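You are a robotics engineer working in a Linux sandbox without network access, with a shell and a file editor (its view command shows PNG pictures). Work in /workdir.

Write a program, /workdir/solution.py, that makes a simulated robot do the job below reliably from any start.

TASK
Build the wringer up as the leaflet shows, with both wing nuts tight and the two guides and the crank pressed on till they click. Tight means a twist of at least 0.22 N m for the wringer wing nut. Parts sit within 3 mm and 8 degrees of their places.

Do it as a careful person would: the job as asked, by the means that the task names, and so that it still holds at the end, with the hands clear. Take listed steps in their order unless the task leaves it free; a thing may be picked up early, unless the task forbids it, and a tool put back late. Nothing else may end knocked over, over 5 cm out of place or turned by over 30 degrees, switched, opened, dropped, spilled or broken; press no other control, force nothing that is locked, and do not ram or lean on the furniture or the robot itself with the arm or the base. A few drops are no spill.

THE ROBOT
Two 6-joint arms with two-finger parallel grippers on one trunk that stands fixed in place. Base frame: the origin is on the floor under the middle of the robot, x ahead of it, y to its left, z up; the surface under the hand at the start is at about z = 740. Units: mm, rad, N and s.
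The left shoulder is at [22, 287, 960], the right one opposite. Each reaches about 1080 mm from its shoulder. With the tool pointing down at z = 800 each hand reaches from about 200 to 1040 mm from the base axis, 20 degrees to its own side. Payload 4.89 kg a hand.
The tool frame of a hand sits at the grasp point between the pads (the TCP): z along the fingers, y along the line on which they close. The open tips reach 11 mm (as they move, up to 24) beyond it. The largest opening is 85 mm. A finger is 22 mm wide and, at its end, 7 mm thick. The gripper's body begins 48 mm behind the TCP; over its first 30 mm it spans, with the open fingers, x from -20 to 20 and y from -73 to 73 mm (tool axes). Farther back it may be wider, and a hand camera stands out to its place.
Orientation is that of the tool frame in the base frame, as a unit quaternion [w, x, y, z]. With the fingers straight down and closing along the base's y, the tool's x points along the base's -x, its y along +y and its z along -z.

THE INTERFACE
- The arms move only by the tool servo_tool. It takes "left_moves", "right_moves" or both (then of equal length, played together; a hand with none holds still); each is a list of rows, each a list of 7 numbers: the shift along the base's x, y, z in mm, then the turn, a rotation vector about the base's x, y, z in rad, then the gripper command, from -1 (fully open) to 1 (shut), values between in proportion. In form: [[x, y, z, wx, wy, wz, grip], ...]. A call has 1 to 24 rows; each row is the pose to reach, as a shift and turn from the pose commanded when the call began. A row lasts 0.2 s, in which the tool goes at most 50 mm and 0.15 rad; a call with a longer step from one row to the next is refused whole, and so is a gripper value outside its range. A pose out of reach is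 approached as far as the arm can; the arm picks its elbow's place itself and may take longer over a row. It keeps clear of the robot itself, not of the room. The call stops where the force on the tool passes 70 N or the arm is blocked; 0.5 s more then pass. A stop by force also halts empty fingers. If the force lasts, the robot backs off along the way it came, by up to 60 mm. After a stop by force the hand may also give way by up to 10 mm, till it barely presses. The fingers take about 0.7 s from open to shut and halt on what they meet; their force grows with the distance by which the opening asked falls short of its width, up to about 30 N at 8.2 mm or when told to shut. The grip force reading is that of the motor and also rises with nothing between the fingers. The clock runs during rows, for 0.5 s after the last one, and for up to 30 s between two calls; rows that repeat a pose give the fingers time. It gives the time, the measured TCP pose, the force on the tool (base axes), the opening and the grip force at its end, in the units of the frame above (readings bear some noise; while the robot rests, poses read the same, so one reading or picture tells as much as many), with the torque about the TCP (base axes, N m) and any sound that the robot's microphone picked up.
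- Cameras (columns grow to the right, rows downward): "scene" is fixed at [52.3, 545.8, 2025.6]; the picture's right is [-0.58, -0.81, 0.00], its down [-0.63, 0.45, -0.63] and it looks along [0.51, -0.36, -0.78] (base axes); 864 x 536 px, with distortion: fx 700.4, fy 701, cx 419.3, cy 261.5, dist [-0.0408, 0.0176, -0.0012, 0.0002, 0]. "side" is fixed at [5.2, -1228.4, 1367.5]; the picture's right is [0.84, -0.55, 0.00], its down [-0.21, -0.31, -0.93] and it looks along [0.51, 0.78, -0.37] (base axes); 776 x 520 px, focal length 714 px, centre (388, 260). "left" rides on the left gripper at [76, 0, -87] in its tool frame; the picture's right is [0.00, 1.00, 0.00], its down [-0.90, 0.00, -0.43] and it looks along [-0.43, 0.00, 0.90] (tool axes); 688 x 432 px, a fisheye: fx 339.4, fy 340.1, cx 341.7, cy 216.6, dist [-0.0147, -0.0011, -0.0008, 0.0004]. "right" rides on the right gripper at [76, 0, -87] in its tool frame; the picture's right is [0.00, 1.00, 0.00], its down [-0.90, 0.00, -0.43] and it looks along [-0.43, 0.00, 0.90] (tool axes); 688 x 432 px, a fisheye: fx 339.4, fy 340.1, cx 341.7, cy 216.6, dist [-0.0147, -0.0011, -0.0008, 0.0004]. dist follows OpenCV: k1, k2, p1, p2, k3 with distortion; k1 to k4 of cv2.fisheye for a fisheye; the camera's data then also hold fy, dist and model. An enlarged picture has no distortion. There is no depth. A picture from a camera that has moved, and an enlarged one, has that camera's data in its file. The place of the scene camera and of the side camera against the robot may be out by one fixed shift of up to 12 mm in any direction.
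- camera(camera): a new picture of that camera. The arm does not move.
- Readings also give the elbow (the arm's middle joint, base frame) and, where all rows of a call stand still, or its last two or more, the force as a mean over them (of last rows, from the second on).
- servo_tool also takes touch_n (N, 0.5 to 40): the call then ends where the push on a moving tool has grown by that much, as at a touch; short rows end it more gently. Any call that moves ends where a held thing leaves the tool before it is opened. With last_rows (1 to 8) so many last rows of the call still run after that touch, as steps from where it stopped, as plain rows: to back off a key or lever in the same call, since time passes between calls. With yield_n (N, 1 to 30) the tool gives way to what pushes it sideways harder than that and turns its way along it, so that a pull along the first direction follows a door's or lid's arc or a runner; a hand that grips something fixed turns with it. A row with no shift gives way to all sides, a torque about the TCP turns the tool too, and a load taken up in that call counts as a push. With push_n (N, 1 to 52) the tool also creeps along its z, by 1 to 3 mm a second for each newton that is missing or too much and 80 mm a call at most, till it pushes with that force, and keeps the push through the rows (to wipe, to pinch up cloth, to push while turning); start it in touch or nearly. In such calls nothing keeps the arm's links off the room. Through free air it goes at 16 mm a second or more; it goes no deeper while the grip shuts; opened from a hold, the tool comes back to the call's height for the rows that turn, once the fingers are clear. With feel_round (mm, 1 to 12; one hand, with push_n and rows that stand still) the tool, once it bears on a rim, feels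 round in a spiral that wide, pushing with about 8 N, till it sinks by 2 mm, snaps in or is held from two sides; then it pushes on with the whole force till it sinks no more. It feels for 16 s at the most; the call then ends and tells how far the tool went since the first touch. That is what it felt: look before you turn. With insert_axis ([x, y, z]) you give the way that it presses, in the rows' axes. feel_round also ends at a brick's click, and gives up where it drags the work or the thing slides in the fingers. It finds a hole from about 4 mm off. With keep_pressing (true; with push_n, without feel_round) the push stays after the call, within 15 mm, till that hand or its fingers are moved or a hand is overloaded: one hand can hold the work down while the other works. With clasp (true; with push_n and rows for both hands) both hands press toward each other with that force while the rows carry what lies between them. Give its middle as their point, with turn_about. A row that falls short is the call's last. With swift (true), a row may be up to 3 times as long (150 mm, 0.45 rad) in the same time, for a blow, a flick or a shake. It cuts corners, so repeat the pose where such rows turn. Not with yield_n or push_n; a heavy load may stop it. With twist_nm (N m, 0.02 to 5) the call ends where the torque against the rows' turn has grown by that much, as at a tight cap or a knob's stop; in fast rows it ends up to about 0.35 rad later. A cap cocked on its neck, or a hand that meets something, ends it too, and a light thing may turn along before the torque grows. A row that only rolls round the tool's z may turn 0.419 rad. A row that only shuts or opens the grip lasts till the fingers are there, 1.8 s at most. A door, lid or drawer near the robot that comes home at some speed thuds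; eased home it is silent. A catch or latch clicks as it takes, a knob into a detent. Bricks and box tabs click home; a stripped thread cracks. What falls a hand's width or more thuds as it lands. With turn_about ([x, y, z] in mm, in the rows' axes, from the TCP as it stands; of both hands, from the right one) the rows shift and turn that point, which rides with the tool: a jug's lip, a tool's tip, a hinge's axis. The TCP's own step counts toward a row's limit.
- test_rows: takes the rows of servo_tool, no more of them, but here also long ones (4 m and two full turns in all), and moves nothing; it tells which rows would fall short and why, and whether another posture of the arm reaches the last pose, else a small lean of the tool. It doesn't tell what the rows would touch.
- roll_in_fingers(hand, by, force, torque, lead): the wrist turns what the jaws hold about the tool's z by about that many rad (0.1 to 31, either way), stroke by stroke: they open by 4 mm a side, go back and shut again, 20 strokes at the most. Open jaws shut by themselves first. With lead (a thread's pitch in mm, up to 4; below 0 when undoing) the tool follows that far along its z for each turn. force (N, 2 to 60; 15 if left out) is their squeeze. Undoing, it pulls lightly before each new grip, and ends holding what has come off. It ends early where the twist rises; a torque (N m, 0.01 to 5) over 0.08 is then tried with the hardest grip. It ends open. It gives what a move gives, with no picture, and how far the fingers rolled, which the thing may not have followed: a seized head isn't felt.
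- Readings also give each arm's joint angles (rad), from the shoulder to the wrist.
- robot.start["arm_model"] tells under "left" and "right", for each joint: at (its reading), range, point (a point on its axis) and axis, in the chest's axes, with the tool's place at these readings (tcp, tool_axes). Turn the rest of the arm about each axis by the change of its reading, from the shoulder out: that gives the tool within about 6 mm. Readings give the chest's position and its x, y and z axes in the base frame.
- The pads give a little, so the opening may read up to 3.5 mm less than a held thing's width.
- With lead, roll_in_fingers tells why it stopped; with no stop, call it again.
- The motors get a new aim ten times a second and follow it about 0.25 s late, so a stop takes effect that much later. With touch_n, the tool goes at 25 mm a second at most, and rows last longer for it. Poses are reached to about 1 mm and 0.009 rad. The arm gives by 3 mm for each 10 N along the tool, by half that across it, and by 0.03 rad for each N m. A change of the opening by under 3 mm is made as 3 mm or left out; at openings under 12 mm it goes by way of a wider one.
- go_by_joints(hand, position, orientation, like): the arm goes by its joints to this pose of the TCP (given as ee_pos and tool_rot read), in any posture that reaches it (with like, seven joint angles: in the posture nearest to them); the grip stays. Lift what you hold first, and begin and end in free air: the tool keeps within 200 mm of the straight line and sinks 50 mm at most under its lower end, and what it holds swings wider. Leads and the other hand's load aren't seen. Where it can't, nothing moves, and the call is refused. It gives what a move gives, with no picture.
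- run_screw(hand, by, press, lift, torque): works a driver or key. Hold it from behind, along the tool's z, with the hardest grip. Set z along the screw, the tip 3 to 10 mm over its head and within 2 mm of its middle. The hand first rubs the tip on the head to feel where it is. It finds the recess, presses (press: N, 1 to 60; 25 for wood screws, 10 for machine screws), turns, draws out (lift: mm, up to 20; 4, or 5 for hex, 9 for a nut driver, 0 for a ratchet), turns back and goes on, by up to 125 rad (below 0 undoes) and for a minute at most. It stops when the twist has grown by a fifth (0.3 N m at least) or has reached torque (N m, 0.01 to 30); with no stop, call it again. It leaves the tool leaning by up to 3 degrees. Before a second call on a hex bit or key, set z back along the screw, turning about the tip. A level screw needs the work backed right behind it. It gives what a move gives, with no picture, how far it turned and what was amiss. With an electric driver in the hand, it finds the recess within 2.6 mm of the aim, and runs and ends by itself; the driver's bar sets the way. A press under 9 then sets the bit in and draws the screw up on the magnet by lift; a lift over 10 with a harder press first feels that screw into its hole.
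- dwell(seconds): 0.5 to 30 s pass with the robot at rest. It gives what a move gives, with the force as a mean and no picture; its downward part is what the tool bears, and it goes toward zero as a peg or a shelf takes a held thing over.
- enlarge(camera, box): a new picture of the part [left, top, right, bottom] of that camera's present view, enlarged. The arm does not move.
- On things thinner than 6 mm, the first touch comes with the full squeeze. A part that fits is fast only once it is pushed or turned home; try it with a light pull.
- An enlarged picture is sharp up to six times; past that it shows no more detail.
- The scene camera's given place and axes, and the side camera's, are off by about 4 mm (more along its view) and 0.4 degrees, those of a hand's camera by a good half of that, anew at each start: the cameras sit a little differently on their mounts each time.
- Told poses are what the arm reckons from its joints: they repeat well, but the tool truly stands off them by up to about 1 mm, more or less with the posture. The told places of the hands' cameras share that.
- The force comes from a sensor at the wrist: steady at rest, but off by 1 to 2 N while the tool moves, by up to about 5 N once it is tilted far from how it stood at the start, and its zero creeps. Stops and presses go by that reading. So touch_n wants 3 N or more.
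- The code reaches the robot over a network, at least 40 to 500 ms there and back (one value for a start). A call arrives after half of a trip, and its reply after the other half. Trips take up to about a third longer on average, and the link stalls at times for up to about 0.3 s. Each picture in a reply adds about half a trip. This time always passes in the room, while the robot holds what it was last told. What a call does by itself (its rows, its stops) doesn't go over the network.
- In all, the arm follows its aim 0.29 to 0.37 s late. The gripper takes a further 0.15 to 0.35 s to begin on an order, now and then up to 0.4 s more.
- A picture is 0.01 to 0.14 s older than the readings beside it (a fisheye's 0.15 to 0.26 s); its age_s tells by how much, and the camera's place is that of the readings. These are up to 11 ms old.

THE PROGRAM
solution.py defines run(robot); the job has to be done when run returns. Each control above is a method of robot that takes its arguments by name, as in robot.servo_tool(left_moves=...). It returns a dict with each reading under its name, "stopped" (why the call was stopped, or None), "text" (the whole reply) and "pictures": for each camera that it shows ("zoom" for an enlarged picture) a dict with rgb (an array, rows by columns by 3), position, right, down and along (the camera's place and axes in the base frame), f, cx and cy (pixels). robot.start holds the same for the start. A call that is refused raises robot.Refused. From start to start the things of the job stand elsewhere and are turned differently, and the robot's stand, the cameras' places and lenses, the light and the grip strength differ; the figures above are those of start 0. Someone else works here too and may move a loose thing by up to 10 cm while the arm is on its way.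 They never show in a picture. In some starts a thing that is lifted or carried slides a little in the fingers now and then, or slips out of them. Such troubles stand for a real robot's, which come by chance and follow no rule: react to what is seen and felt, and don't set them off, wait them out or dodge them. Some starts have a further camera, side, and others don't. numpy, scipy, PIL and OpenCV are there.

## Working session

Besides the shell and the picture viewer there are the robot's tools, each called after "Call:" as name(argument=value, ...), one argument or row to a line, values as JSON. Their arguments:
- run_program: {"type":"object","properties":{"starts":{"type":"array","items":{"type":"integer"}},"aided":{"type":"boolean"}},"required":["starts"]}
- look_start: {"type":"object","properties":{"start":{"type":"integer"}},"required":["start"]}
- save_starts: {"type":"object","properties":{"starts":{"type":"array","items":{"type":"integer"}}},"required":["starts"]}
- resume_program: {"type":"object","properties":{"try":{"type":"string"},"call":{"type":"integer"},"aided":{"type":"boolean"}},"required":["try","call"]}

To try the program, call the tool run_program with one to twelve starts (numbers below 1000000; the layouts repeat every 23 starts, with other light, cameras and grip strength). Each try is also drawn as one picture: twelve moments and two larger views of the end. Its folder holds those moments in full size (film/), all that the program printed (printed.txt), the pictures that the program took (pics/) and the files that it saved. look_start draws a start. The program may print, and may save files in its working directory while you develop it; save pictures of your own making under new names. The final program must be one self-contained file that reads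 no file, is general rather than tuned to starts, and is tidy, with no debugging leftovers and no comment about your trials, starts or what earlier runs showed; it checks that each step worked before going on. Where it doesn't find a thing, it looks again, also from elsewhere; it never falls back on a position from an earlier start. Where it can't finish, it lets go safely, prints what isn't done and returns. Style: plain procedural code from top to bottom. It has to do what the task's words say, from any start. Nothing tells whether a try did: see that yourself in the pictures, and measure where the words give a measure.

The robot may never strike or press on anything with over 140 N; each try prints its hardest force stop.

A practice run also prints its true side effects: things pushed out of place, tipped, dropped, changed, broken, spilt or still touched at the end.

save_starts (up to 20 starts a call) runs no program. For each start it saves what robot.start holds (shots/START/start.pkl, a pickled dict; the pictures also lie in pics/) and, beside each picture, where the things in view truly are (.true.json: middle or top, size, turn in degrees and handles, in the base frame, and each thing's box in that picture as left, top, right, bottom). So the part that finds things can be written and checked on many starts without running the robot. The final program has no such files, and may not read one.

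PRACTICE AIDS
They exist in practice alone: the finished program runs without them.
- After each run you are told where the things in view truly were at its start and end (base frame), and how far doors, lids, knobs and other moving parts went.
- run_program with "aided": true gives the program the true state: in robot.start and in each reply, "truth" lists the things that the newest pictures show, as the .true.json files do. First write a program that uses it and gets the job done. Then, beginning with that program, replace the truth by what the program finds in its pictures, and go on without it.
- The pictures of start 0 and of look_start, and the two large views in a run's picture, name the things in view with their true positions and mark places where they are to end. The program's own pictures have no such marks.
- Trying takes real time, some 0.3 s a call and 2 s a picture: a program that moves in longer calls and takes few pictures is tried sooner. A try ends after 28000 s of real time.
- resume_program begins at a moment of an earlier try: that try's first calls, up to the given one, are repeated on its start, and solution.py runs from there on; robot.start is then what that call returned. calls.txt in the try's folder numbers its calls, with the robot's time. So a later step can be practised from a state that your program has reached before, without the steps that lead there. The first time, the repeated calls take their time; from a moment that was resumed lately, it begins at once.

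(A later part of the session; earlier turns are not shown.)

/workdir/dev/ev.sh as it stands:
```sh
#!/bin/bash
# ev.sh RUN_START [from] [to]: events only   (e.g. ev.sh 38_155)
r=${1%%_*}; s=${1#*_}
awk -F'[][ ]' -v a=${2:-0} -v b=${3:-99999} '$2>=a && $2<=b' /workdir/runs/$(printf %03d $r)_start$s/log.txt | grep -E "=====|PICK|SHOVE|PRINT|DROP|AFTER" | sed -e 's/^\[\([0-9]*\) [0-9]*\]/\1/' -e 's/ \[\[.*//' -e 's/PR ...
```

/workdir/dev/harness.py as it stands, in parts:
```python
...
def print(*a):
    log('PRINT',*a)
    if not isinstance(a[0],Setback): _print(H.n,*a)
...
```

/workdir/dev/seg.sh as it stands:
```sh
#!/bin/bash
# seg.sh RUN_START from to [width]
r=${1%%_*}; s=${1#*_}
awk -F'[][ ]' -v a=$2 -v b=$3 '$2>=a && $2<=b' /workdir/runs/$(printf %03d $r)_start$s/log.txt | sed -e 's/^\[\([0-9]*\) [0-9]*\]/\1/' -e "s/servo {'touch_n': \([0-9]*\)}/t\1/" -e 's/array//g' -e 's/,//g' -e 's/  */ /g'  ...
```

```bash
cd /workdir/dev; python3 drops.py 41 | cut -c1-230
```

```text
201: 168 axle bloc at -100,-224 h 19 v  -5,   4,   9 -> (-56,-221,21 t90) (0,119,110 t0) +44
205: 148 axle bloc at  -23,-202 h 19 v   8, -10,  -5 -> (0,119,110 t0) (-15,-211,29 t0) +28
210: 251 axle bloc at   21,-229 h 19 v -10,   3,  -2 -> (53,-218,16 t90) (0,119,110 t0) +47
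211: 539 axle bloc at -124,-214 h 19 v   7,   2,  10 -> (-147,-216,16 t90) (0,119,110 t0) +38
200: 317 axle bloc at  -26,-336 h 20 v   3, -22,  -1 -> (0,119,110 t0) (-52,-338,21 t90) +46
206: 170 axle bloc at -150,-340 h 44 v  33,   5,   6 -> (0,119,110 t0) (-162,-310,21 t90) +47
206: 149 axle bloc at -147,-307 h 45 v 126,  53,  -0 -> (0,119,110 t0) (-234,-348,16 t90) +21
209: 266 axle bloc at  -95,-280 h 70 v -32, 106,  -0 -> (135,-64,-724 t90) (-39,-318,21 t90) STILL ['axle block'] +83
200: 184 axle bloc at  -71,-207 h 80 v   0,   0,  76 -> (12,-379,28 t0) (-101,-262,16 t90) +20
201: 133 axle bloc at  123,-145 h 80 v -19,  -1, 100 -> (201,-161,21 t90) (0,119,110 t0) +35
210: 232 axle bloc at  -26,-176 h 80 v   0,   0, 100 -> (32,-229,16 t90) (0,119,110 t0) +19
202: 154 axle bloc at  -29,-214 h120 v  -4,  -3,  -0 -> (0,119,110 t0) (37,-189,16 t90) +67
200: 297 axle bloc at  -10,-206 h145 v   3,  29, 125 -> (0,119,110 t0) (-50,-224,21 t90) +20
211: 335 axle bloc at -119,  88 h145 v  30,  16, 125 -> (-114,-18,33 t149) (-79,-405,28 t0) +84
211: 419 axle bloc at -104,  86 h145 v  20,  21, 156 -> (-101,128,23 t100) (-79,-405,28 t0) +106
211: 577 axle bloc at  -23,-197 h145 v   6,  22, 125 -> (-20,-198,16 t90) (0,119,110 t0) +89
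205: 127 axle bloc at  -17,-195 h170 v  27,  15, 125 -> (0,119,110 t0) (-32,-176,16 t90) +21
209: 210 axle bloc at -114,  73 h170 v  33,  18, 125 -> (135,-64,-724 t90) (-115,-487,28 t0) STILL ['axle block'] +56
200: 204 axle bloc at   -4, 119 h270 v  20,   6, -82 -> (-91,-136,21 t90) (-101,-262,16 t90) +45
202: 134 axle bloc at    0,-119 h270 v  -0,   0, -83 -> (0,119,110 t0) (-27,-215,21 t90) +20
203:1437 crank     at  -40,-247 h 18 v   9,  17,  10 -> (-50,-275,13 t86) STILL ['red roller'] +107
204:1346 crank     at   19,-327 h 18 v  -1,  -1,   3 -> (41,-333,13 t86) STILL ['pressure block'] +183
204:1275 crank     at   19,-317 h 19 v -12,  11,   6 -> (62,-347,13 t86) STILL ['pressure block'] +71
205: 903 crank     at   52,-300 h 19 v -15,   8,  14 -> (78,-345,13 t86) +53
205: 956 crank     at    5,-248 h 19 v   5,  17,   9 -> (11,-253,13 t86) +46
207: 942 crank     at  -55,-248 h 19 v   1,  14,   6 -> (-52,-268,13 t86) +35
207: 977 crank     at  -22,-225 h 19 v  16,  10,   8 ->  +44
202:1300 crank     at   75,-249 h 20 v -20,   4,  -9 -> (85,-234,33 t15) STILL ['wing nut', 'feed board'] +63
203:1372 crank     at  -79,-294 h 20 v  -5,   6,  -1 -> (-83,-305,33 t15) STILL ['red roller'] +65
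202:1363 crank     at    3,-211 h 70 v   4,   0,   4 -> (-43,-193,13 t86) STILL ['wing nut', 'feed board'] +112
207: 185 cream rol at -110, 105 h 59 v   0,   0, 100 -> (-112,107,35 t100) +32
208: 199 cream rol at -184, 285 h 70 v  21, -80,  -0 -> (-189,303,49 t86) +27
210: 309 cream rol at -187, 283 h 70 v  15, -82,  -0 -> (-200,314,32 t94) +35
207: 158 cream rol at -118,  81 h120 v  25, -79,  -0 -> (-110,105,35 t100) +27
200: 375 cream rol at    0, -12 h168 v   0,  -0,-100 -> (1,-14,95 t90) +198
208: 226 cream rol at    0, -14 h208 v   0,   0,-100 -> (1,-15,95 t90) +372 FAILED
211: 681 cream rol at  -99,  11 h219 v  21, -36, 125 -> (-693,-538,-720 t90) STILL ['cream roller', 'pressure block'] +338 FAILED
203: 200 cream rol at    0, -13 h248 v   0,   0,-100 -> (-1,-15,95 t90) +160
206: 230 cream rol at  -16, -12 h270 v  81,  -9,  -0 -> (-935,-332,-720 t90) STILL ['cream roller', 'pressure block', 'guide'] +365 FAILED
201: 868 feed boar at   42, 374 h 20 v -15,   3, -12 ->  +37
210: 839 feed boar at   64, 345 h 20 v -33, -36,   3 -> (71,348,6 t0) STILL ['red roller'] +57
211: 177 feed boar at   95, 441 h 20 v   0,  18,  -0 -> (96,435,6 t0) +83 FAILED
211:1352 feed boar at  -11, 272 h 60 v   0,   0, 100 -> (-9,271,6 t0) STILL ['cream roller', 'pressure block'] +100
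208:1096 feed boar at    7, 253 h 95 v -19, -24, 126 ->  STILL ['cream roller', 'wing nut'] +106
210: 896 feed boar at  -35, 237 h145 v -34, -35,   3 -> (-16,232,25 t11) STILL ['red roller'] +99
202:1001 feed boar at  -58,   0 h187 v   0,   0,-100 -> (-40,0,34 t86) STILL ['wing nut', 'feed board'] +286 FAILED
206:1102 feed boar at  -57,   0 h209 v   0,   0,-100 -> (-5,2,42 t180) STILL ['cream roller', 'pressure block', 'feed board'] +541 FAILED
200:1001 feed boar at  -57,   1 h227 v   0,   0,-100 -> (-39,3,34 t87) STILL ['cream roller', 'feed board'] +490 FAILED
202: 826 feed boar at  -91,   7 h270 v  80, -16,   0 -> (-102,23,6 t0) STILL ['wing nut'] +175
204: 867 feed boar at -108,  70 h270 v  -1, -50,  -1 -> (-104,72,15 t173) STILL ['pressure block'] +75
204: 942 feed boar at -101, -98 h270 v   4, -95,   2 ->  STILL ['pressure block'] +79
211:1274 feed boar at  -11, 266 h270 v -45, -71,   1 -> (-10,271,6 t0) STILL ['cream roller', 'pressure block'] +78
205: 832 guide     at  -79,-350 h 20 v  -2,  -4,  -6 -> (-11,-335,11 t94) (-56,85,127 t0) +60
207: 645 guide     at -120, -70 h 20 v -13,  80,  -0 -> (257,-115,11 t94) (-100,-68,11 t94) +55
207: 754 guide     at  160,-224 h 20 v -48, -23,   1 -> (160,-256,11 t94) (-56,85,127 t0) +34
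208:  93 guide     at  -77,-229 h 20 v -17,  -1,  -1 -> (-73,-210,11 t94) (-141,-449,11 t94) +23
208:1474 guide     at   34,-225 h 20 v  12,  -7,  -0 ->  STILL ['cream roller', 'wing nut'] +336
210:1025 guide     at -120,-383 h 20 v   6,  36,   1 -> (-47,-451,16 t0) (-37,-380,11 t94) STILL ['red roller'] +56
210:1332 guide     at -123,-219 h 20 v   5,  -4,  -3 -> (-56,85,127 t0) (-123,-129,11 t94) STILL ['red roller'] +110
211:1466 guide     at  -11,-474 h 20 v -21,  -5,  -2 -> (-41,-467,11 t94) (130,-391,11 t94) STILL ['cream roller', 'pressure block'] +97
203:1215 guide     at  -74,-334 h 21 v -11,  -3,  -6 ->  STILL ['red roller'] +59
208:1216 guide     at   40,-230 h 21 v  -0,   0,   0 ->  STILL ['cream roller', 'wing nut'] +36
209: 975 guide     at   21, 265 h 21 v  -2,   1,  -7 -> (169,-159,11 t94) (23,266,11 t94) STILL ['axle block'] +98
209:1213 guide     at  -76,-370 h 22 v  -9,  -9,  -5 ->  +58
205: 738 guide     at -153, 146 h 45 v  39,  22,   2 -> (-85,-148,11 t94) (-167,134,11 t94) +61
207: 700 guide     at -105,-168 h 45 v -13,  81,   0 -> (257,-115,11 t94) (-102,-186,16 t0) +43
208:1252 guide     at -103,-175 h 45 v -13,  84,  62 ->  STILL ['cream roller', 'wing nut'] +130
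210:1081 guide     at  -16,-291 h 45 v -31,  18,  -2 -> (-47,-451,16 t0) (-12,-162,11 t94) STILL ['red roller'] +185
210:1278 guide     at -100,-230 h 45 v -26,   1,-126 -> (-56,85,127 t0) (-155,-199,11 t94) STILL ['red roller'] +54
204:1071 guide     at  -95,-198 h 70 v -52,  66,   0 -> (-81,-265,16 t0) (-45,-211,11 t94) STILL ['pressure block'] +56
211:1563 guide     at   16,-228 h 70 v -44,   3,  -4 -> (-84,-475,16 t0) (-44,-175,11 t94) STILL ['cream roller', 'pressure block'] +91
209:1104 guide     at -106,-181 h 95 v  -4,  75, 125 -> (-115,-153,11 t94) (-56,85,127 t0) STILL ['axle block'] +109
204:1127 guide     at  -40,-221 h120 v   9, -17,-125 -> (-85,-268,16 t0) (-64,-258,16 t0) STILL ['pressure block'] +84
208:1394 guide     at -113,-150 h120 v  16,  63,  62 ->  STILL ['cream roller', 'wing nut'] +80
209: 889 guide     at -128,  24 h120 v  42,  59,  62 -> (169,-159,11 t94) (-194,168,11 t92) STILL ['axle block'] +86
205: 718 guide     at  -94,  58 h208 v  24,  28, 156 -> (-85,-148,11 t94) (-220,136,11 t94) +20
207: 788 guide     at  -55, -85 h213 v   0,   0,-100 -> (109,-53,11 t94) (-56,85,127 t0) +126
201: 988 guide     at  -70, -96 h220 v  66,  53,  -0 -> (-479,300,-729 t94) (-56,85,127 t0) STILL ['wing nut', 'guide'] +567 FAILED
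205: 247 pressure  at  -74,-444 h 20 v -90, 133,   0 -> (-142,-474,16 t90) (-54,-456,20 t0) +26
205: 284 pressure  at -119,-453 h 20 v   6,   9,  -1 -> (-62,-446,19 t149) (0,119,161 t1) +17
205: 301 pressure  at  -74,-498 h 20 v  -3, -13,  -0 -> (-78,-475,21 t90) (0,119,161 t1) +45
207: 260 pressure  at -170,-474 h 45 v  74,  34,   0 -> (-183,-480,20 t0) (-196,-296,20 t0) +27
205: 228 pressure  at -180,-410 h 70 v  18, 160,   0 -> (-142,-474,16 t90) (-39,-498,20 t0) +19
204: 416 pressure  at  -34, -68 h245 v  23, -36,  -0 -> (-706,357,-724 t90) (0,119,161 t2) STILL ['pressure block'] +218 FAILED
201: 244 red rolle at   -1,   0 h270 v   0,  -0,-108 -> (0,1,135 t90) +20
203: 375 red rolle at  -49,   5 h270 v  82,  -8,  -0 -> (272,180,-720 t90) STILL ['red roller'] +233 FAILED
210: 357 red rolle at  -50,   4 h270 v  82,  -8,  -0 -> (-1335,530,-720 t90) STILL ['red roller'] +243 FAILED
207: 320 spring    at -119, -21 h 45 v -10,  85,  -0 -> (-12,-405,16 t0) (-119,-26,16 t0) +28
201: 264 spring    at   70,-119 h120 v   0,   0, 100 -> (70,-118,16 t0) (-38,-280,16 t0) STILL ['wing nut'] +189 FAILED
203: 122 trough    at  -81,-441 h 20 v  -9,  72,  -0 -> (-80,-455,12 t0) +27
200: 126 trough    at -107,  20 h 45 v  16, -10,  -0 -> (-118,24,20 t5) +47
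204:  87 trough    at    0,   0 h 48 v  -0,  -0,-100 -> (1,0,24 t0) +156 FAILED
208: 116 trough    at -185,  81 h120 v  25, -18,  62 -> (-185,84,12 t0) +28
210: 114 trough    at  -64,   4 h145 v  17,  -1,   0 -> (-64,15,24 t0) +21
210: 135 trough    at -105,   6 h145 v -29,  -5,  -0 -> (-41,-14,24 t180) +50
209: 165 trough    at -129,   9 h157 v  71,  -1,  62 -> (-147,10,12 t0) +30
211: 119 trough    at   -1,   1 h188 v   0,   0,-100 -> (3,-4,29 t7) +58
203:  85 trough    at -128,  52 h245 v  80, -32, 125 -> (-143,59,19 t5) +37
209: 105 trough    at -110,  39 h245 v  71, -48,  -0 -> (-95,109,21 t9) +60
205: 427 wing nut  at -205,-307 h 20 v  25, -13,   2 -> (-191,-288,7 t90) (-102,-279,9 t0) +20
207: 525 wing nut  at  -75,-322 h 20 v  26,  42,  -0 -> (-80,-330,9 t0) (-23,119,225 t0) +39
209: 553 wing nut  at -200,   5 h 20 v  -0,   0,  -0 -> (88,-344,8 t90) (-189,-40,7 t90) STILL ['axle block'] +61
209: 614 wing nut  at -172, -17 h 20 v  33,  64,  63 -> (88,-344,8 t90) (-197,-19,9 t0) STILL ['axle block'] +82
209: 711 wing nut  at  -23,-426 h 20 v -34,  29,  -5 -> (8,-462,7 t90) (-23,119,225 t0) STILL ['axle block'] +94
202: 508 wing nut  at -139,-290 h 21 v   1,   6,   2 -> (-111,-377,8 t90) (-154,-270,7 t123) +22
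211:1124 wing nut  at  -67,-198 h 22 v -13, -12,  -1 -> (-72,-194,9 t0) (-23,119,225 t0) STILL ['cream roller', 'pressure block'] +135
205: 447 wing nut  at  -92,-411 h 23 v  27, -35,  -2 -> (-96,-410,7 t90) (-102,-279,9 t0) +84
205: 575 wing nut  at  -26,-412 h 23 v-117, -50,  -4 -> (-23,119,225 t0) (28,-450,7 t90) +62
200: 860 wing nut  at  -63,-225 h 24 v  17,  -3,  -1 -> (-62,-224,7 t90) (147,-267,7 t123) +58
210: 633 wing nut  at -107,-234 h 46 v   6,  20,  -4 -> (118,-6,7 t90) (-179,-230,7 t90) STILL ['red roller'] +98
207: 430 wing nut  at -149,  54 h 70 v  28,  24, 125 -> (-129,-386,8 t90) (-154,51,9 t0) +23
208: 632 wing nut  at -125, 112 h 70 v  19,   1, 125 -> (-109,123,7 t90) (-147,-135,8 t90) +21
202: 530 wing nut  at -164,-133 h 71 v -23,  14,-128 -> (-689,-572,-733 t90) (-154,-270,7 t123) STILL ['wing nut'] +106
200: 837 wing nut  at  -71,-181 h 74 v   8, -10, 124 -> (-157,-211,7 t90) (147,-267,7 t123) +23
207: 453 wing nut  at -132,  83 h 75 v  18,  27, 150 -> (-129,-386,8 t90) (-136,79,9 t0) +42
208: 653 wing nut  at -178, -32 h 99 v -13,  13,  -4 ->  STILL ['cream roller', 'wing nut'] +120
200: 573 wing nut  at   47,-204 h120 v -15, -24,   2 -> (-189,-80,8 t90) (147,-267,7 t123) +151 FAILED
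210: 749 wing nut  at  102,-115 h170 v  -6, -27,  -0 -> (-58,-293,9 t0) (-23,119,225 t0) STILL ['red roller'] +76
200: 951 wing nut  at   61,-191 h220 v -27,  52, 125 -> (-23,119,225 t0) (69,-205,9 t0) +38
205: 557 wing nut  at    7,-192 h220 v  42,  32, 125 -> (-23,119,225 t0) (-34,-229,7 t90) +18
202: 441 yoke      at  -90, 182 h145 v -15, -28,  -2 -> (-71,164,6 t0) +53
202: 421 yoke      at  -65, 243 h245 v -21, -34,   4 -> (-57,243,13 t3) +20
206: 980 yoke      at -125, 102 h245 v  29, -93, 128 -> (-137,119,10 t178) STILL ['cream roller', 'pressure block'] +88 FAILED
201: 472 yoke      at -110,  71 h270 v  -0, -41, -11 -> (-175,118,12 t173) +376 FAILED
203: 623 yoke      at    0,   0 h270 v   0,  -0, -73 ->  STILL ['red roller'] +536 FAILED
204: 674 yoke      at  -57,  27 h270 v 142, -66,  -2 -> (-102,53,6 t0) STILL ['pressure block'] +71
206: 611 yoke      at  -36, 201 h270 v -49, -66,   0 -> (-137,138,6 t180) STILL ['cream roller', 'pressure block'] +369
127 drops 17 failed
```

```bash
cd /workdir/runs; for d in 024* 027* 030* 033* 034* 035* 036* 037* 038* 039*; do n=$(ls $d | wc -l); s=$(grep -c "slipped" $d/log.txt 2>/dev/null); p=$(grep -c slipped $d/printed.txt 2>/dev/null); echo -n "$d:$n/$s/$p "; done; echo; for d in 039*; do echo "$d: $(grep -v '^$' $d/printed.txt | cut -c1-60 | uniq -c | tr '\n' ';' | cut -c1-600)"; done
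```

```text
024_start46:748/1/0 024_start48:801/1/0 024_start54:770/1/0 024_start57:998/1/0 024_start62:602/2/0 024_start63:429/1/0 027_start24:368/0/0 027_start26:572/0/0 027_start27:676/0/0 027_start28:563/1/0 027_start30:673/0/0 027_start32:689/0/0 027_start36:593/11/0 027_start37:1277/25/0 027_start75:167/3/0 030_start103:842/2/0 030_start104:631/1/0 030_start107:686/0/0 030_start108:709/0/0 030_start92:667/0/0 030_start94:662/2/0 030_start95:604/0/0 030_start96:381/1/0 030_start97:604/0/0 033_start100:0// 033_start101:0// 033_start102:0// 033_start105:0// 033_start106:0// 033_start109:0// 033_start111:0// 033_start93:0// 033_start99:0// 034_start103:0// 034_start110:0// 034_start111:0// 034_start115:0// 034_start117:0// 034_start121:0// 034_start123:0// 034_start96:0// 034_start99:0// 035_start118:0// 035_start119:0// 035_start120:0// 035_start122:0// 035_start124:0// 035_start125:0// 035_start127:0// 035_start130:0// 035_start131:0// 036_start138:0// 036_start139:0// 036_start140:0// 036_start141:0// 036_start142:0// 036_start143:0// 036_start144:0// 036_start145:0// 036_start146:0// 036_start147:0// 036_start148:0// 036_start149:0// 037_start150:0// 037_start151:0// 037_start152:0// 037_start153:0// 037_start154:0// 037_start155:0// 037_start156:0// 037_start157:0// 037_start161:0// 037_start163:0// 037_start169:0// 037_start192:0// 038_start116:220/2/0 038_start119:216/2/0 038_start120:227/2/0 038_start124:216/2/0 038_start127:271/3/0 038_start128:795/1/0 038_start129:234/2/0 038_start133:219/2/0 038_start155:617/0/0 038_start157:575/0/0 039_start162:4//5 039_start164:4//0 039_start165:4//0 039_start166:4//1 039_start167:4//3 039_start168:4//0 039_start170:4//0 039_start171:4//3 039_start172:4//0 039_start20:4//4 039_start21:4//1 039_start22:4//4 
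039_start162:       1 the spring is not where it was;      1 the guide is not where it was;      1 the cream roller lies otherwise than planned for;      1 the pressure block slipped out of the fingers;      1 there is no room to get at the spring;      1 the wing nut slipped out of the fingers;      2 the guide slipped out of the fingers;      1 the crank slipped out of the fingers;     27 the crank is not home yet;      1 not done: crank;
039_start164:       1 the axle block is not where it was;
039_start165:       1 the trough lies otherwise than planned for;
039_start166:       1 the trough slipped out of the fingers;
039_start167:       1 the pressure block slipped out of the fingers;      1 the guide slipped out of the fingers;      2 the crank lies otherwise than planned for;      1 the crank slipped out of the fingers;
039_start168:       1 the trough lies otherwise than planned for;
039_start170: 
039_start171:       1 the pressure block slipped out of the fingers;      2 the guide slipped out of the fingers;
039_start172: 
039_start20:       1 the axle block slipped out of the fingers;      2 the spring is not where it was;      1 the yoke slipped out of the fingers;      1 the wing nut slipped out of the fingers;      1 the wing nut lies otherwise than planned for;      1 the feed board slipped out of the fingers;      3 no guide can be got at;      1 not done: guide, crank;
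039_start21:       1 the fingers met something on the way to the trough;      2 the trough lies otherwise than planned for;      1 the guide slipped out of the fingers;
039_start22:       1 the red roller lies otherwise than planned for;      2 the spring slipped out of the fingers;      1 the feed board slipped out of the fingers;      1 the guide slipped out of the fingers;
```

```bash
cd /workdir/runs; sed -n '200,215p' 039_start162/calls.txt | cut -c1-260; grep -c . 039_start*/calls.txt; grep -h -B1 -A1 "left the tool" 039_start162/calls.txt | cut -c1-250 | head -30
```

```text
200 374.9 s enlarge
201 377.7 s servo_tool
202 379.0 s servo_tool
203 383.4 s servo_tool
204 383.5 s enlarge
205 383.6 s enlarge
206 387.9 s servo_tool
207 388.0 s enlarge
208 388.9 s servo_tool
209 390.2 s servo_tool
210 390.2 s enlarge
211 391.4 s servo_tool
212 396.6 s servo_tool
213 401.0 s servo_tool
214 401.1 s enlarge
215 401.3 s enlarge
039_start162/calls.txt:1097
039_start164/calls.txt:625
039_start165/calls.txt:642
039_start166/calls.txt:825
039_start167/calls.txt:632
039_start168/calls.txt:730
039_start170/calls.txt:624
039_start171/calls.txt:771
039_start172/calls.txt:693
039_start20/calls.txt:1048
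039_start21/calls.txt:677
039_start22/calls.txt:709
```

```bash
cd /workdir/dev; ./seg.sh 41_204 80 245 150 | grep -v "^[0-9]* *servo\|^[0-9]* *t[0-9]" | cut -c1-150 | head -70
```

```text
80 measure trough 1.0 [1. 1.] [-1.2 1.95 -0. 0. 0. 0.22] true [-1.1 0.9 -0.1]
82 measure trough 0.95 [0.9 1.] [0.6 -0.33 -0. -0. -0. 0.12] true [-0.5 0.6 -0.1]
84 shut 55.2
85 take 0.93 [0.05 0.05 0.6 0.06 0. -0.02] w 55.2 true [0.5 -0.1 -0.1]
87 DROP trough [850. -100.] h 48 v [-0. -0. -100.]
88 PRINT the trough slipped out of the fingers
94 recognise ['cream roller' 'trough'] 0 None 
95 recognise ['cream roller' 'trough'] 0 None 
96 recognise ['cream roller' 'trough'] 0 None 
96 missing ['trough']
101 missing ['trough']
106 recognise ['cream roller' 'trough'] 0.61 ('trough' ([1123. 41. 752.]) ([271.8 141. -12.1]) ([0. 0. 1.])) 
107 recognise ['trough'] 0.62 ('trough' ([1123. 41. 752.]) ([272. 141.2 -12.1]) ([0. 0. 1.])) 
107 missing ['trough']
111 recognise ['cream roller' 'trough'] 0.47 ('cream roller' ([598. 437. 766.]) ([-60. 220.8 0.]) ([0. 1. -0.])) 
111 missing ['trough']
115 recognise ['cream roller' 'trough'] 0 None 
115 missing ['trough']
120 recognise ['cream roller' 'trough'] 0.28 ('cream roller' ([644. -348. 766.]) ([-14.1 -564.1 -0.]) ([0. 1. -0.])) 
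121 recognise ['cream roller' 'trough'] 0 None 
122 recognise ['cream roller' 'trough'] 0 None 
123 recognise ['trough'] 0 None 
123 missing ['trough']
126 recognise ['cream roller' 'trough'] 0.62 ('cream roller' ([791. -575. 760.]) ([132.8 -791.1 -6.]) ([-0. 1. -0.])) 
127 recognise ['cream roller' 'trough'] 0.51 ('cream roller' ([807. -545. 766.]) ([149. -760.8 0.]) ([0. 1. -0.])) 
128 recognise ['trough'] 0.74 ('trough' ([631. -628. 752.]) ([-220.3 -528.1 -12.1]) ([0. 0. 1.])) 
128 missing []
132 recognise ['trough'] 0 None 
132 measure trough 0.0 [1. 0.] [0. 0. 0. 0. 0. 0.] true [-220.3 -528.1 -12.1]
132 PRINT the trough is not where it was
137 recognise ['cream roller' 'trough'] 0 None 
137 missing ['trough']
140 recognise ['cream roller' 'trough'] 0 None 
141 recognise ['cream roller' 'trough'] 0 None 
142 recognise ['cream roller' 'trough'] 0.73 ('trough' ([1118. 37. 752.]) ([266.9 137.1 -12.1]) ([-0. -0. 1.])) 
142 missing []
144 measure trough 0.72 [0.16 0.38] [0. 0. 0. 0. 0. 0.] true [266.9 137.1 -12.1]
144 AFTER ['trough'] still [] [(['drip' 'trough'] [851 -100 764] -90 0)]
144 PRINT no trough can be got at
146 missing ['trough']
152 recognise ['cream roller' 'trough'] 0 None 
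153 recognise ['cream roller' 'trough'] 0 None 
154 recognise ['cream roller' 'trough'] 0 None 
154 missing ['trough']
159 recognise ['cream roller' 'trough'] 0.47 ('cream roller' ([598. 434. 766.]) ([-60.3 217.9 0.]) ([0. 1. -0.])) 
159 missing ['trough']
163 recognise ['cream roller' 'trough'] 0.61 ('trough' ([1123. 42. 752.]) ([272. 141.7 -12.1]) ([0. 0. 1.])) 
164 recognise ['trough'] 0.62 ('trough' ([1123. 42. 752.]) ([272. 141.9 -12.1]) ([0. 0. 1.])) 
164 missing ['trough']
167 recognise ['cream roller' 'trough'] 0 None 
167 missing ['trough']
172 recognise ['cream roller' 'trough'] 0.32 ('cream roller' ([644. -363. 766.]) ([-13.8 -579. 0.]) ([0. 1. 0.])) 
173 recognise ['cream roller' 'trough'] 0 None 
173 missing ['trough']
176 recognise ['cream roller' 'trough'] 0.62 ('cream roller' ([790. -576. 760.]) ([132.1 -792.4 -6.]) ([-0. 1. -0.])) 
177 recognise ['cream roller' 'trough'] 0.53 ('cream roller' ([806. -545. 766.]) ([148.1 -761.2 0.]) ([-0. 1. -0.])) 
178 recognise ['trough'] 0.75 ('trough' ([631. -628. 752.]) ([-220.5 -527.7 -12.1]) ([0. 0. 1.])) 
178 missing []
182 recognise ['trough'] 0 None 
182 measure trough 0.0 [1. 0.] [0. 0. 0. 0. 0. 0.] true [-220.5 -527.7 -12.1]
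182 PRINT the trough is not where it was
187 recognise ['cream roller' 'trough'] 0 None 
187 missing ['trough']
190 recognise ['cream roller' 'trough'] 0 None 
191 recognise ['cream roller' 'trough'] 0 None 
192 recognise ['cream roller' 'trough'] 0.73 ('trough' ([1118. 38. 752.]) ([267.4 137.9 -12.1]) ([-0. 0. 1.])) 
192 missing []
194 measure trough 0.73 [0.16 0.38] [0. 0. 0. 0. 0. 0.] true [267.4 137.9 -12.1]
194 AFTER ['trough'] still [] [(['drip' 'trough'] [851 -100 764] -90 0)]
194 PRINT no trough can be got at
```

```bash
cd /workdir/dev; ./seg.sh 41_208 220 420 150 | grep -v "^[0-9]* *servo\|^[0-9]* *t[0-9]" | cut -c1-150 | head -70
```

```text
221 measure cream roller 0.93 [0.94 0.53] [-0.01 0.14 -0.09 -0.01 -0. -0.] true [0.7 -0.1 0.4]
223 shut 39.7
224 take 0.86 [-0.88 -0.18 -0.18 0.01 0. -0.16] w 39.7 true [0.2 0.4 0.4]
226 DROP cream roller [850. -114.] h 208 v [0. 0. -100.]
227 PRINT the cream roller slipped out of the fingers
232 recognise ['cream roller' 'trough'] 0 None 
233 recognise ['cream roller' 'trough'] 0 None 
234 recognise ['cream roller' 'trough'] 0.6 ('trough' ([1144. 75. 752.]) ([294.4 175.1 -12.1]) ([0. 0. 1.])) 
235 recognise ['cream roller' 'trough'] 0.6 ('cream roller' ([899. -94. 760.]) ([47.6 20.7 -75.]) ([0. 1. -0.])) 
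236 recognise ['cream roller' 'trough'] 0 None 
236 missing ['cream roller']
242 recognise ['cream roller' 'trough'] 0.46 ('cream roller' ([598. 251. 760.]) ([-253.2 366.2 -75.]) ([0. 1. 0.])) 
243 recognise ['cream roller' 'trough'] 0 None 
244 recognise ['cream roller' 'trough'] 0 None 
244 missing ['cream roller']
249 recognise ['cream roller' 'trough'] 0.69 ('trough' ([1144. 64. 752.]) ([294. 164.1 -12.1]) ([0. -0. 1.])) 
250 recognise ['cream roller' 'trough'] 0.52 ('cream roller' ([895. -30. 766.]) ([43.8 85.1 -69.]) ([-0. 1. -0.])) 
250 missing ['cream roller']
254 recognise ['cream roller' 'trough'] 0 None 
254 missing ['cream roller']
258 recognise ['cream roller' 'trough'] 0 None 
258 missing ['cream roller']
263 recognise ['cream roller' 'trough'] 0 None 
264 recognise ['cream roller' 'trough'] 0.62 ('cream roller' ([894. -133. 766.]) ([43.1 -17.7 -69.]) ([0. 1. -0.])) 
264 missing ['cream roller']
267 recognise ['cream roller' 'trough'] 0.66 ('cream roller' ([742. -658. 766.]) ([-108.6 -543.4 -69.]) ([-0. 1. 0.])) 
268 missing []
272 recognise ['cream roller'] 0 None 
272 measure cream roller 0.01 [1. 0.44] [0. 0. 0. 0. 0. 0.] true [-135.6 -543.3 -69.]
272 PRINT the cream roller is not where it was
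276 missing ['cream roller']
279 recognise ['cream roller' 'trough'] 0 None 
280 recognise ['cream roller' 'trough'] 0.72 ('cream roller' ([916. -55. 760.]) ([65. 59.5 -75.]) ([0. 1. 0.])) 
281 missing []
286 recognise ['cream roller'] 0.37 ('cream roller' ([914. -93. 766.]) ([63.3 21.8 -69.]) ([0. 1. -0.])) 
286 measure cream roller 0.15 [0.89 0.82] [0.62 5.23 0. 0. -0. 0.14] true [65.6 64.8 -75.]
286 AFTER ['cream roller'] still [] [(['driven' 'roller'] [851 -115 835] 180 90)]
286 SHOVE cream roller [917. -50. 760.] left 4.9 [27. -47. 0.] 0
290 shut 0.0
294 recognise ['cream roller'] 0 None 
294 measure cream roller 0.3 [0.56 0.36] [0. 0. 0. 0. 0. 0.] true [65.6 64.8 -75.]
294 PRINT the cream roller is not where it was
300 recognise ['cream roller' 'trough'] 0 None 
301 recognise ['cream roller' 'trough'] 0 None 
302 recognise ['cream roller' 'trough'] 0.59 ('cream roller' ([899. -95. 760.]) ([48. 20.3 -75.]) ([0. 1. -0.])) 
303 recognise ['cream roller' 'trough'] 0.6 ('trough' ([1145. 76. 752.]) ([294.6 175.5 -12.1]) ([0. -0. 1.])) 
303 missing ['cream roller']
311 recognise ['cream roller' 'trough'] 0 None 
312 recognise ['cream roller' 'trough'] 0 None 
313 recognise ['cream roller' 'trough'] 0 None 
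314 recognise ['cream roller' 'trough'] 0.62 ('cream roller' ([894. -147. 766.]) ([43.5 -31.7 -69.]) ([-0. 1. 0.])) 
314 missing ['cream roller']
319 recognise ['cream roller' 'trough'] 0.69 ('trough' ([1143. 64. 752.]) ([293.5 164. -12.1]) ([0. -0. 1.])) 
320 recognise ['cream roller' 'trough'] 0.5 ('cream roller' ([898. -29. 760.]) ([47.1 85.9 -75.]) ([-0. 1. -0.])) 
320 missing ['cream roller']
324 recognise ['cream roller' 'trough'] 0 None 
324 missing ['cream roller']
328 recognise ['cream roller' 'trough'] 0 None 
328 missing ['cream roller']
333 recognise ['cream roller' 'trough'] 0 None 
334 recognise ['cream roller' 'trough'] 0.64 ('cream roller' ([894. -132. 766.]) ([43.1 -17. -69.]) ([-0. 1. -0.])) 
334 missing ['cream roller']
337 recognise ['cream roller' 'trough'] 0.67 ('cream roller' ([746. -658. 766.]) ([-105.2 -542.8 -69.]) ([-0. 1. 0.])) 
338 missing []
342 recognise ['cream roller'] 0 None 
342 measure cream roller 0.02 [1. 0.44] [0. 0. 0. 0. 0. 0.] true [-105.2 -542.8 -69.]
342 PRINT the cream roller is not where it was
346 missing ['cream roller']
349 recognise ['cream roller' 'trough'] 0 None 
350 recognise ['cream roller' 'trough'] 0.71 ('cream roller' ([917. -66. 760.]) ([66.2 49. -75.]) ([-0. 1. -0.])) 
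```

```bash
cd /workdir/runs; for d in 041* 038*; do grep -H "\] seat " $d/log.txt; done | sed 's/_start/_/; s/.log.txt:\[/ /; s/ [0-9]*\] seat//' | python3 -c "
import sys,re,numpy as np,collections
D=collections.defaultdict(list)
for l in sys.stdin:
    m=re.match(r'(\S+) (\d+) (.*) (True|False) (\d+) (\S+) \[(.*?)\] true (.*)',l)
    sh,ma=map(float,m[7].split());e=np.linalg.norm(np.array(m[8].strip('[] \n').split(),float)) if 'None' not in m[8] else 999
    D[m[3]].append((e<(9 if m[3] in('wing nut','crank','guide','feed board') else 4) or (m[3] in('crank','feed board') and e<22),m[4],int(m[5]),float(m[6]),ma,sh,m[1][4:]+':'+m[2],round(e)))
for k,v in D.items():
    print(k)
    print('  true :',' '.join(f'{a:.2f}/{b:.2f}'+('' if n==1 else f'x{n}')+('' if r=='True' else f'MISS({w})') for t,r,n,a,b,s,w,e in v if t))
    print('  false:',' '.join(f'{a:.2f}/{b:.2f}'+f'({w},{e})'+('FP' if r=='True' else '') for t,r,n,a,b,s,w,e in v if not t)[:900])
"
```

```text
trough
  true : 0.98/0.99 0.98/0.99 0.99/0.99 0.98/0.99 0.96/0.99 0.99/0.99 0.99/0.99 0.99/0.99 0.98/1.00 0.85/0.95 0.99/0.98 0.99/0.99
  false: 
axle block
  true : 0.65/0.42 0.67/0.63 0.54/0.90x5 0.71/0.60 0.82/0.62 0.58/0.44 0.57/0.29 0.79/0.41 0.76/0.92x5 0.61/0.66 0.66/0.40 0.62/0.62 0.78/0.82 0.61/0.75 0.52/0.36 0.65/0.70 0.61/0.49 0.75/0.63 0.51/0.57 0.53/0.34 0.73/0.59 0.46/0.58 0.71/0.46 0.62/0.40 0.66/0.59 0.41/0.65 0.71/0.99x5 0.63/0.46 0.59/0.62 0.56/0.30 0.70/0.68 0.75/0.96x5 0.57/0.39 0.54/0.90x5 0.72/0.50 0.58/0.82x5 0.76/0.57 0.61/0.51 0.73/0.99x5 0.58/0.35 0.67/0.82 0.48/0.82x5 0.69/0.25
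  false: 
yoke
  true : 0.47/0.99 0.51/0.88 0.46/1.00 0.52/0.98 0.60/1.00 0.45/1.00 0.36/1.00 0.44/1.00 0.33/1.00 0.51/0.99 0.52/0.99
  false: 
wing nut
  true : 0.87/0.80 0.21/0.70 0.15/0.69 0.21/0.69 0.20/0.67 0.15/0.69 0.06/0.70 0.19/0.59 0.20/0.65 0.12/0.71 0.09/0.69 0.88/0.86 0.12/0.71 0.07/0.71 0.09/0.68 0.17/0.67 0.13/0.67 0.17/0.47 0.08/0.65
  false: 0.18/0.65(208:764,999)FP
feed board
  true : 1.00/1.00 0.99/0.91 0.95/0.95 0.98/0.76 0.99/1.00 0.97/0.98 0.99/1.00 0.99/0.81 0.97/0.91
  false: 0.02/0.07(200:1091,73) 1.00/0.89(201:894,999)FP 0.24/0.24(202:1065,73) 0.03/0.19(202:1178,73) 0.03/0.04(206:1202,81) 1.00/1.00(208:1191,999)FP
cream roller
  true : 0.88/0.73 0.84/0.73 0.77/0.85x6 0.87/0.76 0.72/0.72 0.69/0.72 0.83/0.75 0.84/0.77 0.90/0.74 0.83/0.80 0.86/0.73 0.89/0.81 0.90/0.78 0.90/0.73 0.88/0.73 0.75/0.66
  false: 0.22/0.50(206:318,1281) 0.02/0.00(128:207,1117)
guide
  true : 0.55/0.85 0.60/0.84 0.48/0.72 0.37/0.69 0.71/0.75 0.54/0.83 0.60/0.65 0.44/0.53 0.57/0.81 0.54/0.67 0.60/0.82 0.54/0.81 0.50/0.79 0.47/0.77 0.64/0.75 0.63/0.75 0.54/0.75 0.63/0.73
  false: 0.59/0.76(201:927,999)FP 0.00/0.01(201:1056,170) 0.50/0.82(208:1365,999)FP 0.48/0.80(208:1793,999)FP
red roller
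  true : 0.93/0.99 0.95/0.99 0.95/0.99 0.98/0.99 0.99/0.99 0.95/0.99 0.98/0.99 0.96/0.99 0.95/0.99 0.93/0.99 0.97/0.98 0.99/0.99
  false: 0.02/0.00(203:428,915) 0.02/0.00(203:522,915) 0.05/0.00(210:417,1671) 0.52/0.99(157:188,10)FP
pressure block
  true : 0.99/0.65 0.98/0.70 0.98/0.79 0.99/0.72 0.99/0.73 0.75/0.74 0.99/0.75 0.99/0.84 0.98/0.78 0.98/0.85 0.97/0.81
  false: 0.01/0.01(204:466,238) 0.01/0.01(204:554,238)
spring
  true : 0.98/0.81 0.89/0.77 0.97/0.76 0.95/0.74 0.71/0.84 0.87/0.74 0.80/0.85 0.94/0.84 0.76/0.80 0.90/0.68 0.78/0.83
  false: 
crank
  true : 0.17/0.89 0.20/0.86 0.16/0.90 0.55/0.98 0.19/0.72 0.49/0.95 0.19/0.73 0.13/0.71
  false: 
```

```bash
cd /workdir/dev; ./ev.sh 41_201 236 460 | cut -c1-170; echo; ./ev.sh 41_200 560 730 | cut -c1-170; echo; ./ev.sh 41_211 110 265 | cut -c1-170
```

```text
244 DROP red roller [849 -100] h 270 v [0 -0 -108]
245 the red roller slipped out of the fingers
252 AFTER ['red roller'] still [] [(['top', 'roller'], [850, -99, 875], 180, 90)]
252 PICK spring [919 -218 756] right 13.2 
264 DROP spring [920 -219] h 120 v [0 0 100]
265 the spring slipped out of the fingers
338 AFTER ['spring'] still ['wing nut'] [(['coil', 'spring'], [920, -218, 756], 75, 0), (['coil', 'spring'], [812, -380, 756], 5, 0)]
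338 SHOVE red roller [951 -23 766] left 3.6 [-0 -84 0] 0
345 the red roller is not where it was
354 AFTER ['red roller', 'wing nut'] still [] [(['top', 'roller'], [850, -99, 875], 180, 90), (['wing', 'nut'], [940, -477, 748], 116, 90), (['wing', 'nut'], [862, -521, 
354 PICK spring [919 -218 756] right 14.6 
374 PICK red roller [760 2 766] right 2.0 last
379 the red roller is not where it was
379 SHOVE red roller [1028 -64 766] left 5.2 [-0 -54 0] 0
384 the red roller is not where it was
394 AFTER ['red roller'] still [] [(['top', 'roller'], [850, -99, 875], 180, 90)]
394 PICK yoke [877 221 746] left 4.9 
417 PICK guide [883 -289 751] right 5.1 
440 no red roller can be got at
448 AFTER ['red roller'] still [] [(['top', 'roller'], [850, -99, 875], 180, 90)]
448 no red roller can be got at
453 AFTER ['red roller'] still [] [(['top', 'roller'], [850, -99, 875], 180, 90)]
453 no red roller can be got at
453 FAILED 4 red roller
453 ===== 5 pressure block
453 ===== 6 pressure block
453 ===== 7 spring
453 ===== 8 spring
453 ===== 9 yoke
458 AFTER ['red roller'] still [] [(['top', 'roller'], [850, -99, 875], 180, 90)]
458 PICK yoke [870 295 746] left 1.4 last

562 AFTER ['wing nut'] still [] [(['wing', 'nut'], [661, -230, 748], -75, 90), (['wing', 'nut'], [902, -342, 747], -5, 90)]
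562 PICK wing nut [903 -342 748] right 13.8 
573 DROP wing nut [897 -354] h 120 v [-15 -24 2]
574 the wing nut slipped out of the fingers
581 AFTER ['wing nut'] still [] [(['wing', 'nut'], [661, -230, 748], -75, 90), (['wing', 'nut'], [997, -417, 747], 20, 123)]
581 PICK crank [878 -423 754] right 8.3 
600 PICK guide [985 -365 751] right 10.3 
620 PICK yoke [842 173 746] left 5.1 
643 no cream roller can be got at
695 the cream roller is not where it was
708 the cream roller is not where it was
716 the cream roller is not where it was
724 AFTER ['cream roller'] still [] [(['driven', 'roller'], [850, -163, 835], -179, 90)]
724 no cream roller can be got at
724 out of calls
724 FAILED 3 cream roller
724 ===== 4 red roller
724 ===== 5 pressure block
724 ===== 6 pressure block
724 ===== 7 spring
724 ===== 8 spring
724 ===== 9 yoke

119 DROP trough [849 51] h 188 v [0 0 -100]
120 the trough slipped out of the fingers
164 AFTER ['trough'] still [] [(['drip', 'trough'], [853, 46, 769], 87, 7)]
164 PICK feed board [942 320 746] left 9.4 
177 DROP feed board [945 491] h 20 v [0 18 -0]
178 the feed board slipped out of the fingers
183 AFTER ['feed board'] still [] [(['feed', 'board'], [946, 485, 746], -65, 0)]
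183 no trough can be got at
222 AFTER ['trough'] still [] [(['drip', 'trough'], [853, 46, 769], 87, 7)]
222 no trough can be got at
260 AFTER ['trough'] still [] [(['drip', 'trough'], [853, 46, 769], 87, 7)]
260 no trough can be got at
260 FAILED 0 trough
260 ===== 1 axle block
```

```bash
cd /workdir/dev; ./ev.sh 41_203 615 1170 | cut -c1-150 | head -40; echo; ./ev.sh 41_208 645 900 | cut -c1-170; echo;  ./ev.sh 41_201 1550 2100 | cut -c1-130 | head -40
```

```text
623 DROP yoke [850 -100] h 270 v [0 -0 -73]
624 the yoke slipped out of the fingers
683 AFTER ['red roller', 'yoke'] still ['red roller'] []
683 PICK yoke [649 -55 746] right 0.1 last
915 the yoke does not go in
920 PICK yoke [648 -55 746] right 0.1 last
1159 the yoke does not go in
1159 out of calls
1159 FAILED 9 yoke
1159 ===== 10 wing nut
1159 ===== 11 wing nut
1159 ===== 12 feed board
1164 PICK feed board [1014 -109 746] right 16.1 
1170 the fingers met something on the way to the feed board
1170 PICK feed board [1014 -110 746] right 16.0 

653 DROP wing nut [672 -132] h 99 v [-13 13 -4]
654 the wing nut slipped out of the fingers
716 AFTER ['wing nut'] still ['cream roller', 'wing nut'] []
716 PICK wing nut [742 22 748] left 6.7 
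740 PICK wing nut [870 170 749] left 0.7 last
773 ===== 11 wing nut
795 the cream roller is not where it was
829 the cream roller is not where it was
837 the cream roller is not where it was
849 AFTER ['cream roller', 'wing nut'] still ['wing nut'] []
886 the cream roller is not where it was
898 the cream roller is not where it was

1555 AFTER ['guide'] still [] [(['cloth', 'guide'], [371, 200, 11], -179, 94), (['cloth', 'guide'], [794, -15, 867], -60, 0)]
1555 no guide can be got at
1555 out of calls
1555 out of calls
1555 FAILED 14 guide
1555 ===== 15 crank
1613 AFTER ['guide'] still ['guide'] [(['cloth', 'guide'], [371, 200, 11], -179, 94), (['cloth', 'guide'], [794, -15, 867], -60, 0
1613 SHOVE red roller [951 -12 766] left 3.0 [15 25 0] 85
1618 the red roller is not where it was
1683 AFTER ['red roller', 'guide'] still ['guide'] [(['top', 'roller'], [851, -99, 875], 180, 90), (['cloth', 'guide'], [371, 200,
1683 SHOVE red roller [950 -18 766] left 3.4 [15 25 0] 85
1688 the red roller is not where it was
1752 AFTER ['red roller', 'guide'] still ['guide'] [(['top', 'roller'], [851, -99, 875], 180, 90), (['cloth', 'guide'], [371, 200,
1752 SHOVE red roller [951 -15 766] left 3.5 [25 14 0] 0
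1759 the red roller is not where it was
1827 AFTER ['red roller', 'guide'] still ['guide'] [(['top', 'roller'], [851, -99, 875], 180, 90), (['cloth', 'guide'], [371, 200,
1827 SHOVE red roller [950 -19 766] left 3.6 [-0 -84 0] 0
1834 the red roller is not where it was
1902 AFTER ['red roller', 'guide'] still ['guide'] [(['top', 'roller'], [851, -99, 875], 180, 90), (['cloth', 'guide'], [371, 200,
1902 SHOVE red roller [952 -15 766] left 3.5 [25 14 0] 0
1909 the red roller is not where it was
1976 AFTER ['red roller', 'guide'] still ['guide'] [(['top', 'roller'], [851, -99, 875], 180, 90), (['cloth', 'guide'], [371, 200,
1976 SHOVE red roller [952 -12 766] left 3.3 [25 14 0] 0
1983 the red roller is not where it was
2050 AFTER ['red roller', 'guide'] still ['guide'] [(['top', 'roller'], [851, -99, 875], 180, 90), (['cloth', 'guide'], [371, 200,
2050 SHOVE red roller [951 -19 766] left 3.6 [-0 -84 0] 0
2057 the red roller is not where it was
2057 out of calls
2057 out of calls
2057 out of calls
2057 FAILED 15 crank
2059 real 5040 cpu 1014
```

```bash
cd /workdir/dev; for s in 116 119 120 124 127 128 129 133 155 157; do echo "== $s"; ./ev.sh 38_$s | grep -v "=====" | cut -c1-110 | awk '/slipped/{p=1} p' | head -14 | tr '\n' ';'; echo; done; ./seg.sh 38_157 170 200 | cut -c1-160 | head -30
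```

```text
== 116
131 the cream roller slipped out of the fingers;145 PICK cream roller [692 184 779] right 3.6 last;168 PICK red roller [732 230 766] right 1.2 last;179 DROP red roller [741 213 843];180 the red roller slipped out of the fingers;185 PICK red roller [732 232 766] right 1.2 last;207 real 390 cpu 42;
== 119
140 the cream roller slipped out of the fingers;146 PICK cream roller [655 366 766] left 1.1 last;167 PICK red roller [731 379 766] left 1.1 last;179 DROP red roller [742 364 840];180 the red roller slipped out of the fingers;185 PICK red roller [710 384 766] left 1.1 last;190 the red roller lies otherwise than planned for;190 PICK red roller [708 379 770] left 1.1 last;211 real 375 cpu 33;
== 120
137 the cream roller slipped out of the fingers;150 PICK cream roller [694 180 777] right 4.7 last;173 PICK red roller [731 230 766] right 1.2 last;184 DROP red roller [742 214 843];185 the red roller slipped out of the fingers;190 PICK red roller [733 232 766] right 1.2 last;212 real 390 cpu 42;
== 124
126 the cream roller slipped out of the fingers;137 PICK cream roller [658 264 766] right 1.3 last;159 PICK red roller [732 280 766] left 1.3 last;173 DROP red roller [732 280 829];174 the red roller slipped out of the fingers;182 PICK red roller [734 281 766] left 1.3 last;207 real 394 cpu 35;
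== 127
87 the axle block slipped out of the fingers;94 PICK axle block [788 -561 768] right 4.9 last;118 PICK axle block [937 -168 756] right 21.8 ;137 PICK axle block [870 -490 756] right 7.8 ;156 PICK axle block [870 -490 768] right 3.0 last;176 PICK cream roller [656 218 766] right 1.0 last;187 DROP cream roller [658 230 830];188 the cream roller slipped out of the fingers;194 PICK cream roller [657 216 766] right 1.0 last;214 PICK red roller [730 231 766] right 1.2 last;225 DROP red roller [741 212 842];226 the red roller slipped out of the fingers;231 PICK red roller [732 233 766] right 1.2 last;253 real 487 cpu 46;
== 128
130 the cream roller slipped out of the fingers;292 the cream roller is not where it was;304 the cream roller is not where it was;348 no cream roller can be got at;423 the cream roller is not where it was;429 the cream roller is not where it was;486 the cream roller is not where it was;496 the cream roller is not where it was;496 no cream roller can be got at;568 the cream roller is not where it was;592 the cream roller is not where it was;636 no cream roller can be got at;636 FAILED 3 cream roller;638 real 1232 cpu 228;
== 129
136 the cream roller slipped out of the fingers;148 PICK cream roller [693 234 777] right 4.7 last;178 PICK red roller [732 280 766] left 1.3 last;192 DROP red roller [747 258 841];193 the red roller slipped out of the fingers;201 PICK red roller [713 278 766] left 1.3 last;209 the red roller lies otherwise than planned for;209 PICK red roller [713 277 771] left 1.3 last;229 real 457 cpu 46;
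== 133
144 the cream roller slipped out of the fingers;150 PICK cream roller [657 367 766] left 1.1 last;171 PICK red roller [732 380 766] left 1.1 last;182 DROP red roller [735 375 841];183 the red roller slipped out of the fingers;188 PICK red roller [733 381 766] left 1.1 last;211 real 382 cpu 33;
== 155

== 157

170 measure red roller 1.0 [0.99 0.99] [-0. 0.2 0. -0. -0. 0.01] true [-0.5 0.7 0.]
171 t5 [731.3 228.5 779.1] F [0.0 1.0 0.6] M [-0.14 0.0 0.01] w 49.9 
172 shut 39.7
173 take 0.92 [-0.79 -0.04 0.28 0.04 0. -0.27] w 39.7 true [-0.3 1.4 0.]
177 load red roller 0.71 [0.99 0.99] [0.3 -0. 1.72 0. 0. 0.] w 39.7 F [0.7 0.8 -3.6] true [-0.5 1.4 0.8]
178 frame 0.62 [-0.32 -0.29 -0.01] [0. 0. 0.01]
180 t6 [849.6 -102.9 908.9] F [1.0 1.1 -4.3] M [-0.16 0.15 0.0] w 39.7 stopped in row 1 (right hand): TOUCH
183 t6 [848.9 -102.1 903.6] F [0.2 0.3 -3.8] M [-0.04 0.05 0.02] w 39.7 stopped in row 1 (right hand): TOUCH
184 load red roller 0.31 [0.99 0.99] [1.39 -0.04 7.88 0. 0. 0.] w 39.7 F [0.2 0.3 -3.8] true [-0.1 2.1 -8.5]
185 t8 [849.1 -102.3 900.0] F [-0.1 0.4 -0.9] M [-0.28 0.0 0.0] w 39.7 stopped in row 1 (right hand): TOUCH
186 let go red roller [-0.4 0.03 136.81] tilt [-0.3 -57.3]
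188 seat red roller True 1 0.52 [0.99 0.99] true [0.1 1.2 -9.9]
188 STATE 5 call 188
188 ===== 5 pressure block
188 PICK pressure block [702. -267. 761.] left 1.7 last [[9.0 -5.0 -27.0] [10.0 3.0 19.0]]
196 measure pressure block 0.98 [1. 0.93] [-0.53 -0.48 0. -0. 0. -0.04] true [0.5 -1.4 0.6]
197 t5 [700.0 -265.5 787.6] F [0.1 -0.1 0.1] M [0.01 0.03 0.05] w 41.2 
198 measure pressure block 0.94 [1. 0.96] [0.13 -0.01 0. -0. -0. 0.16] true [0.6 -1.4 0.6]
199 t5 [700.1 -265.5 783.5] F [0.0 0.2 0.4] M [-0.02 0.01 0.04] w 41.2 
200 shut 31.6
```

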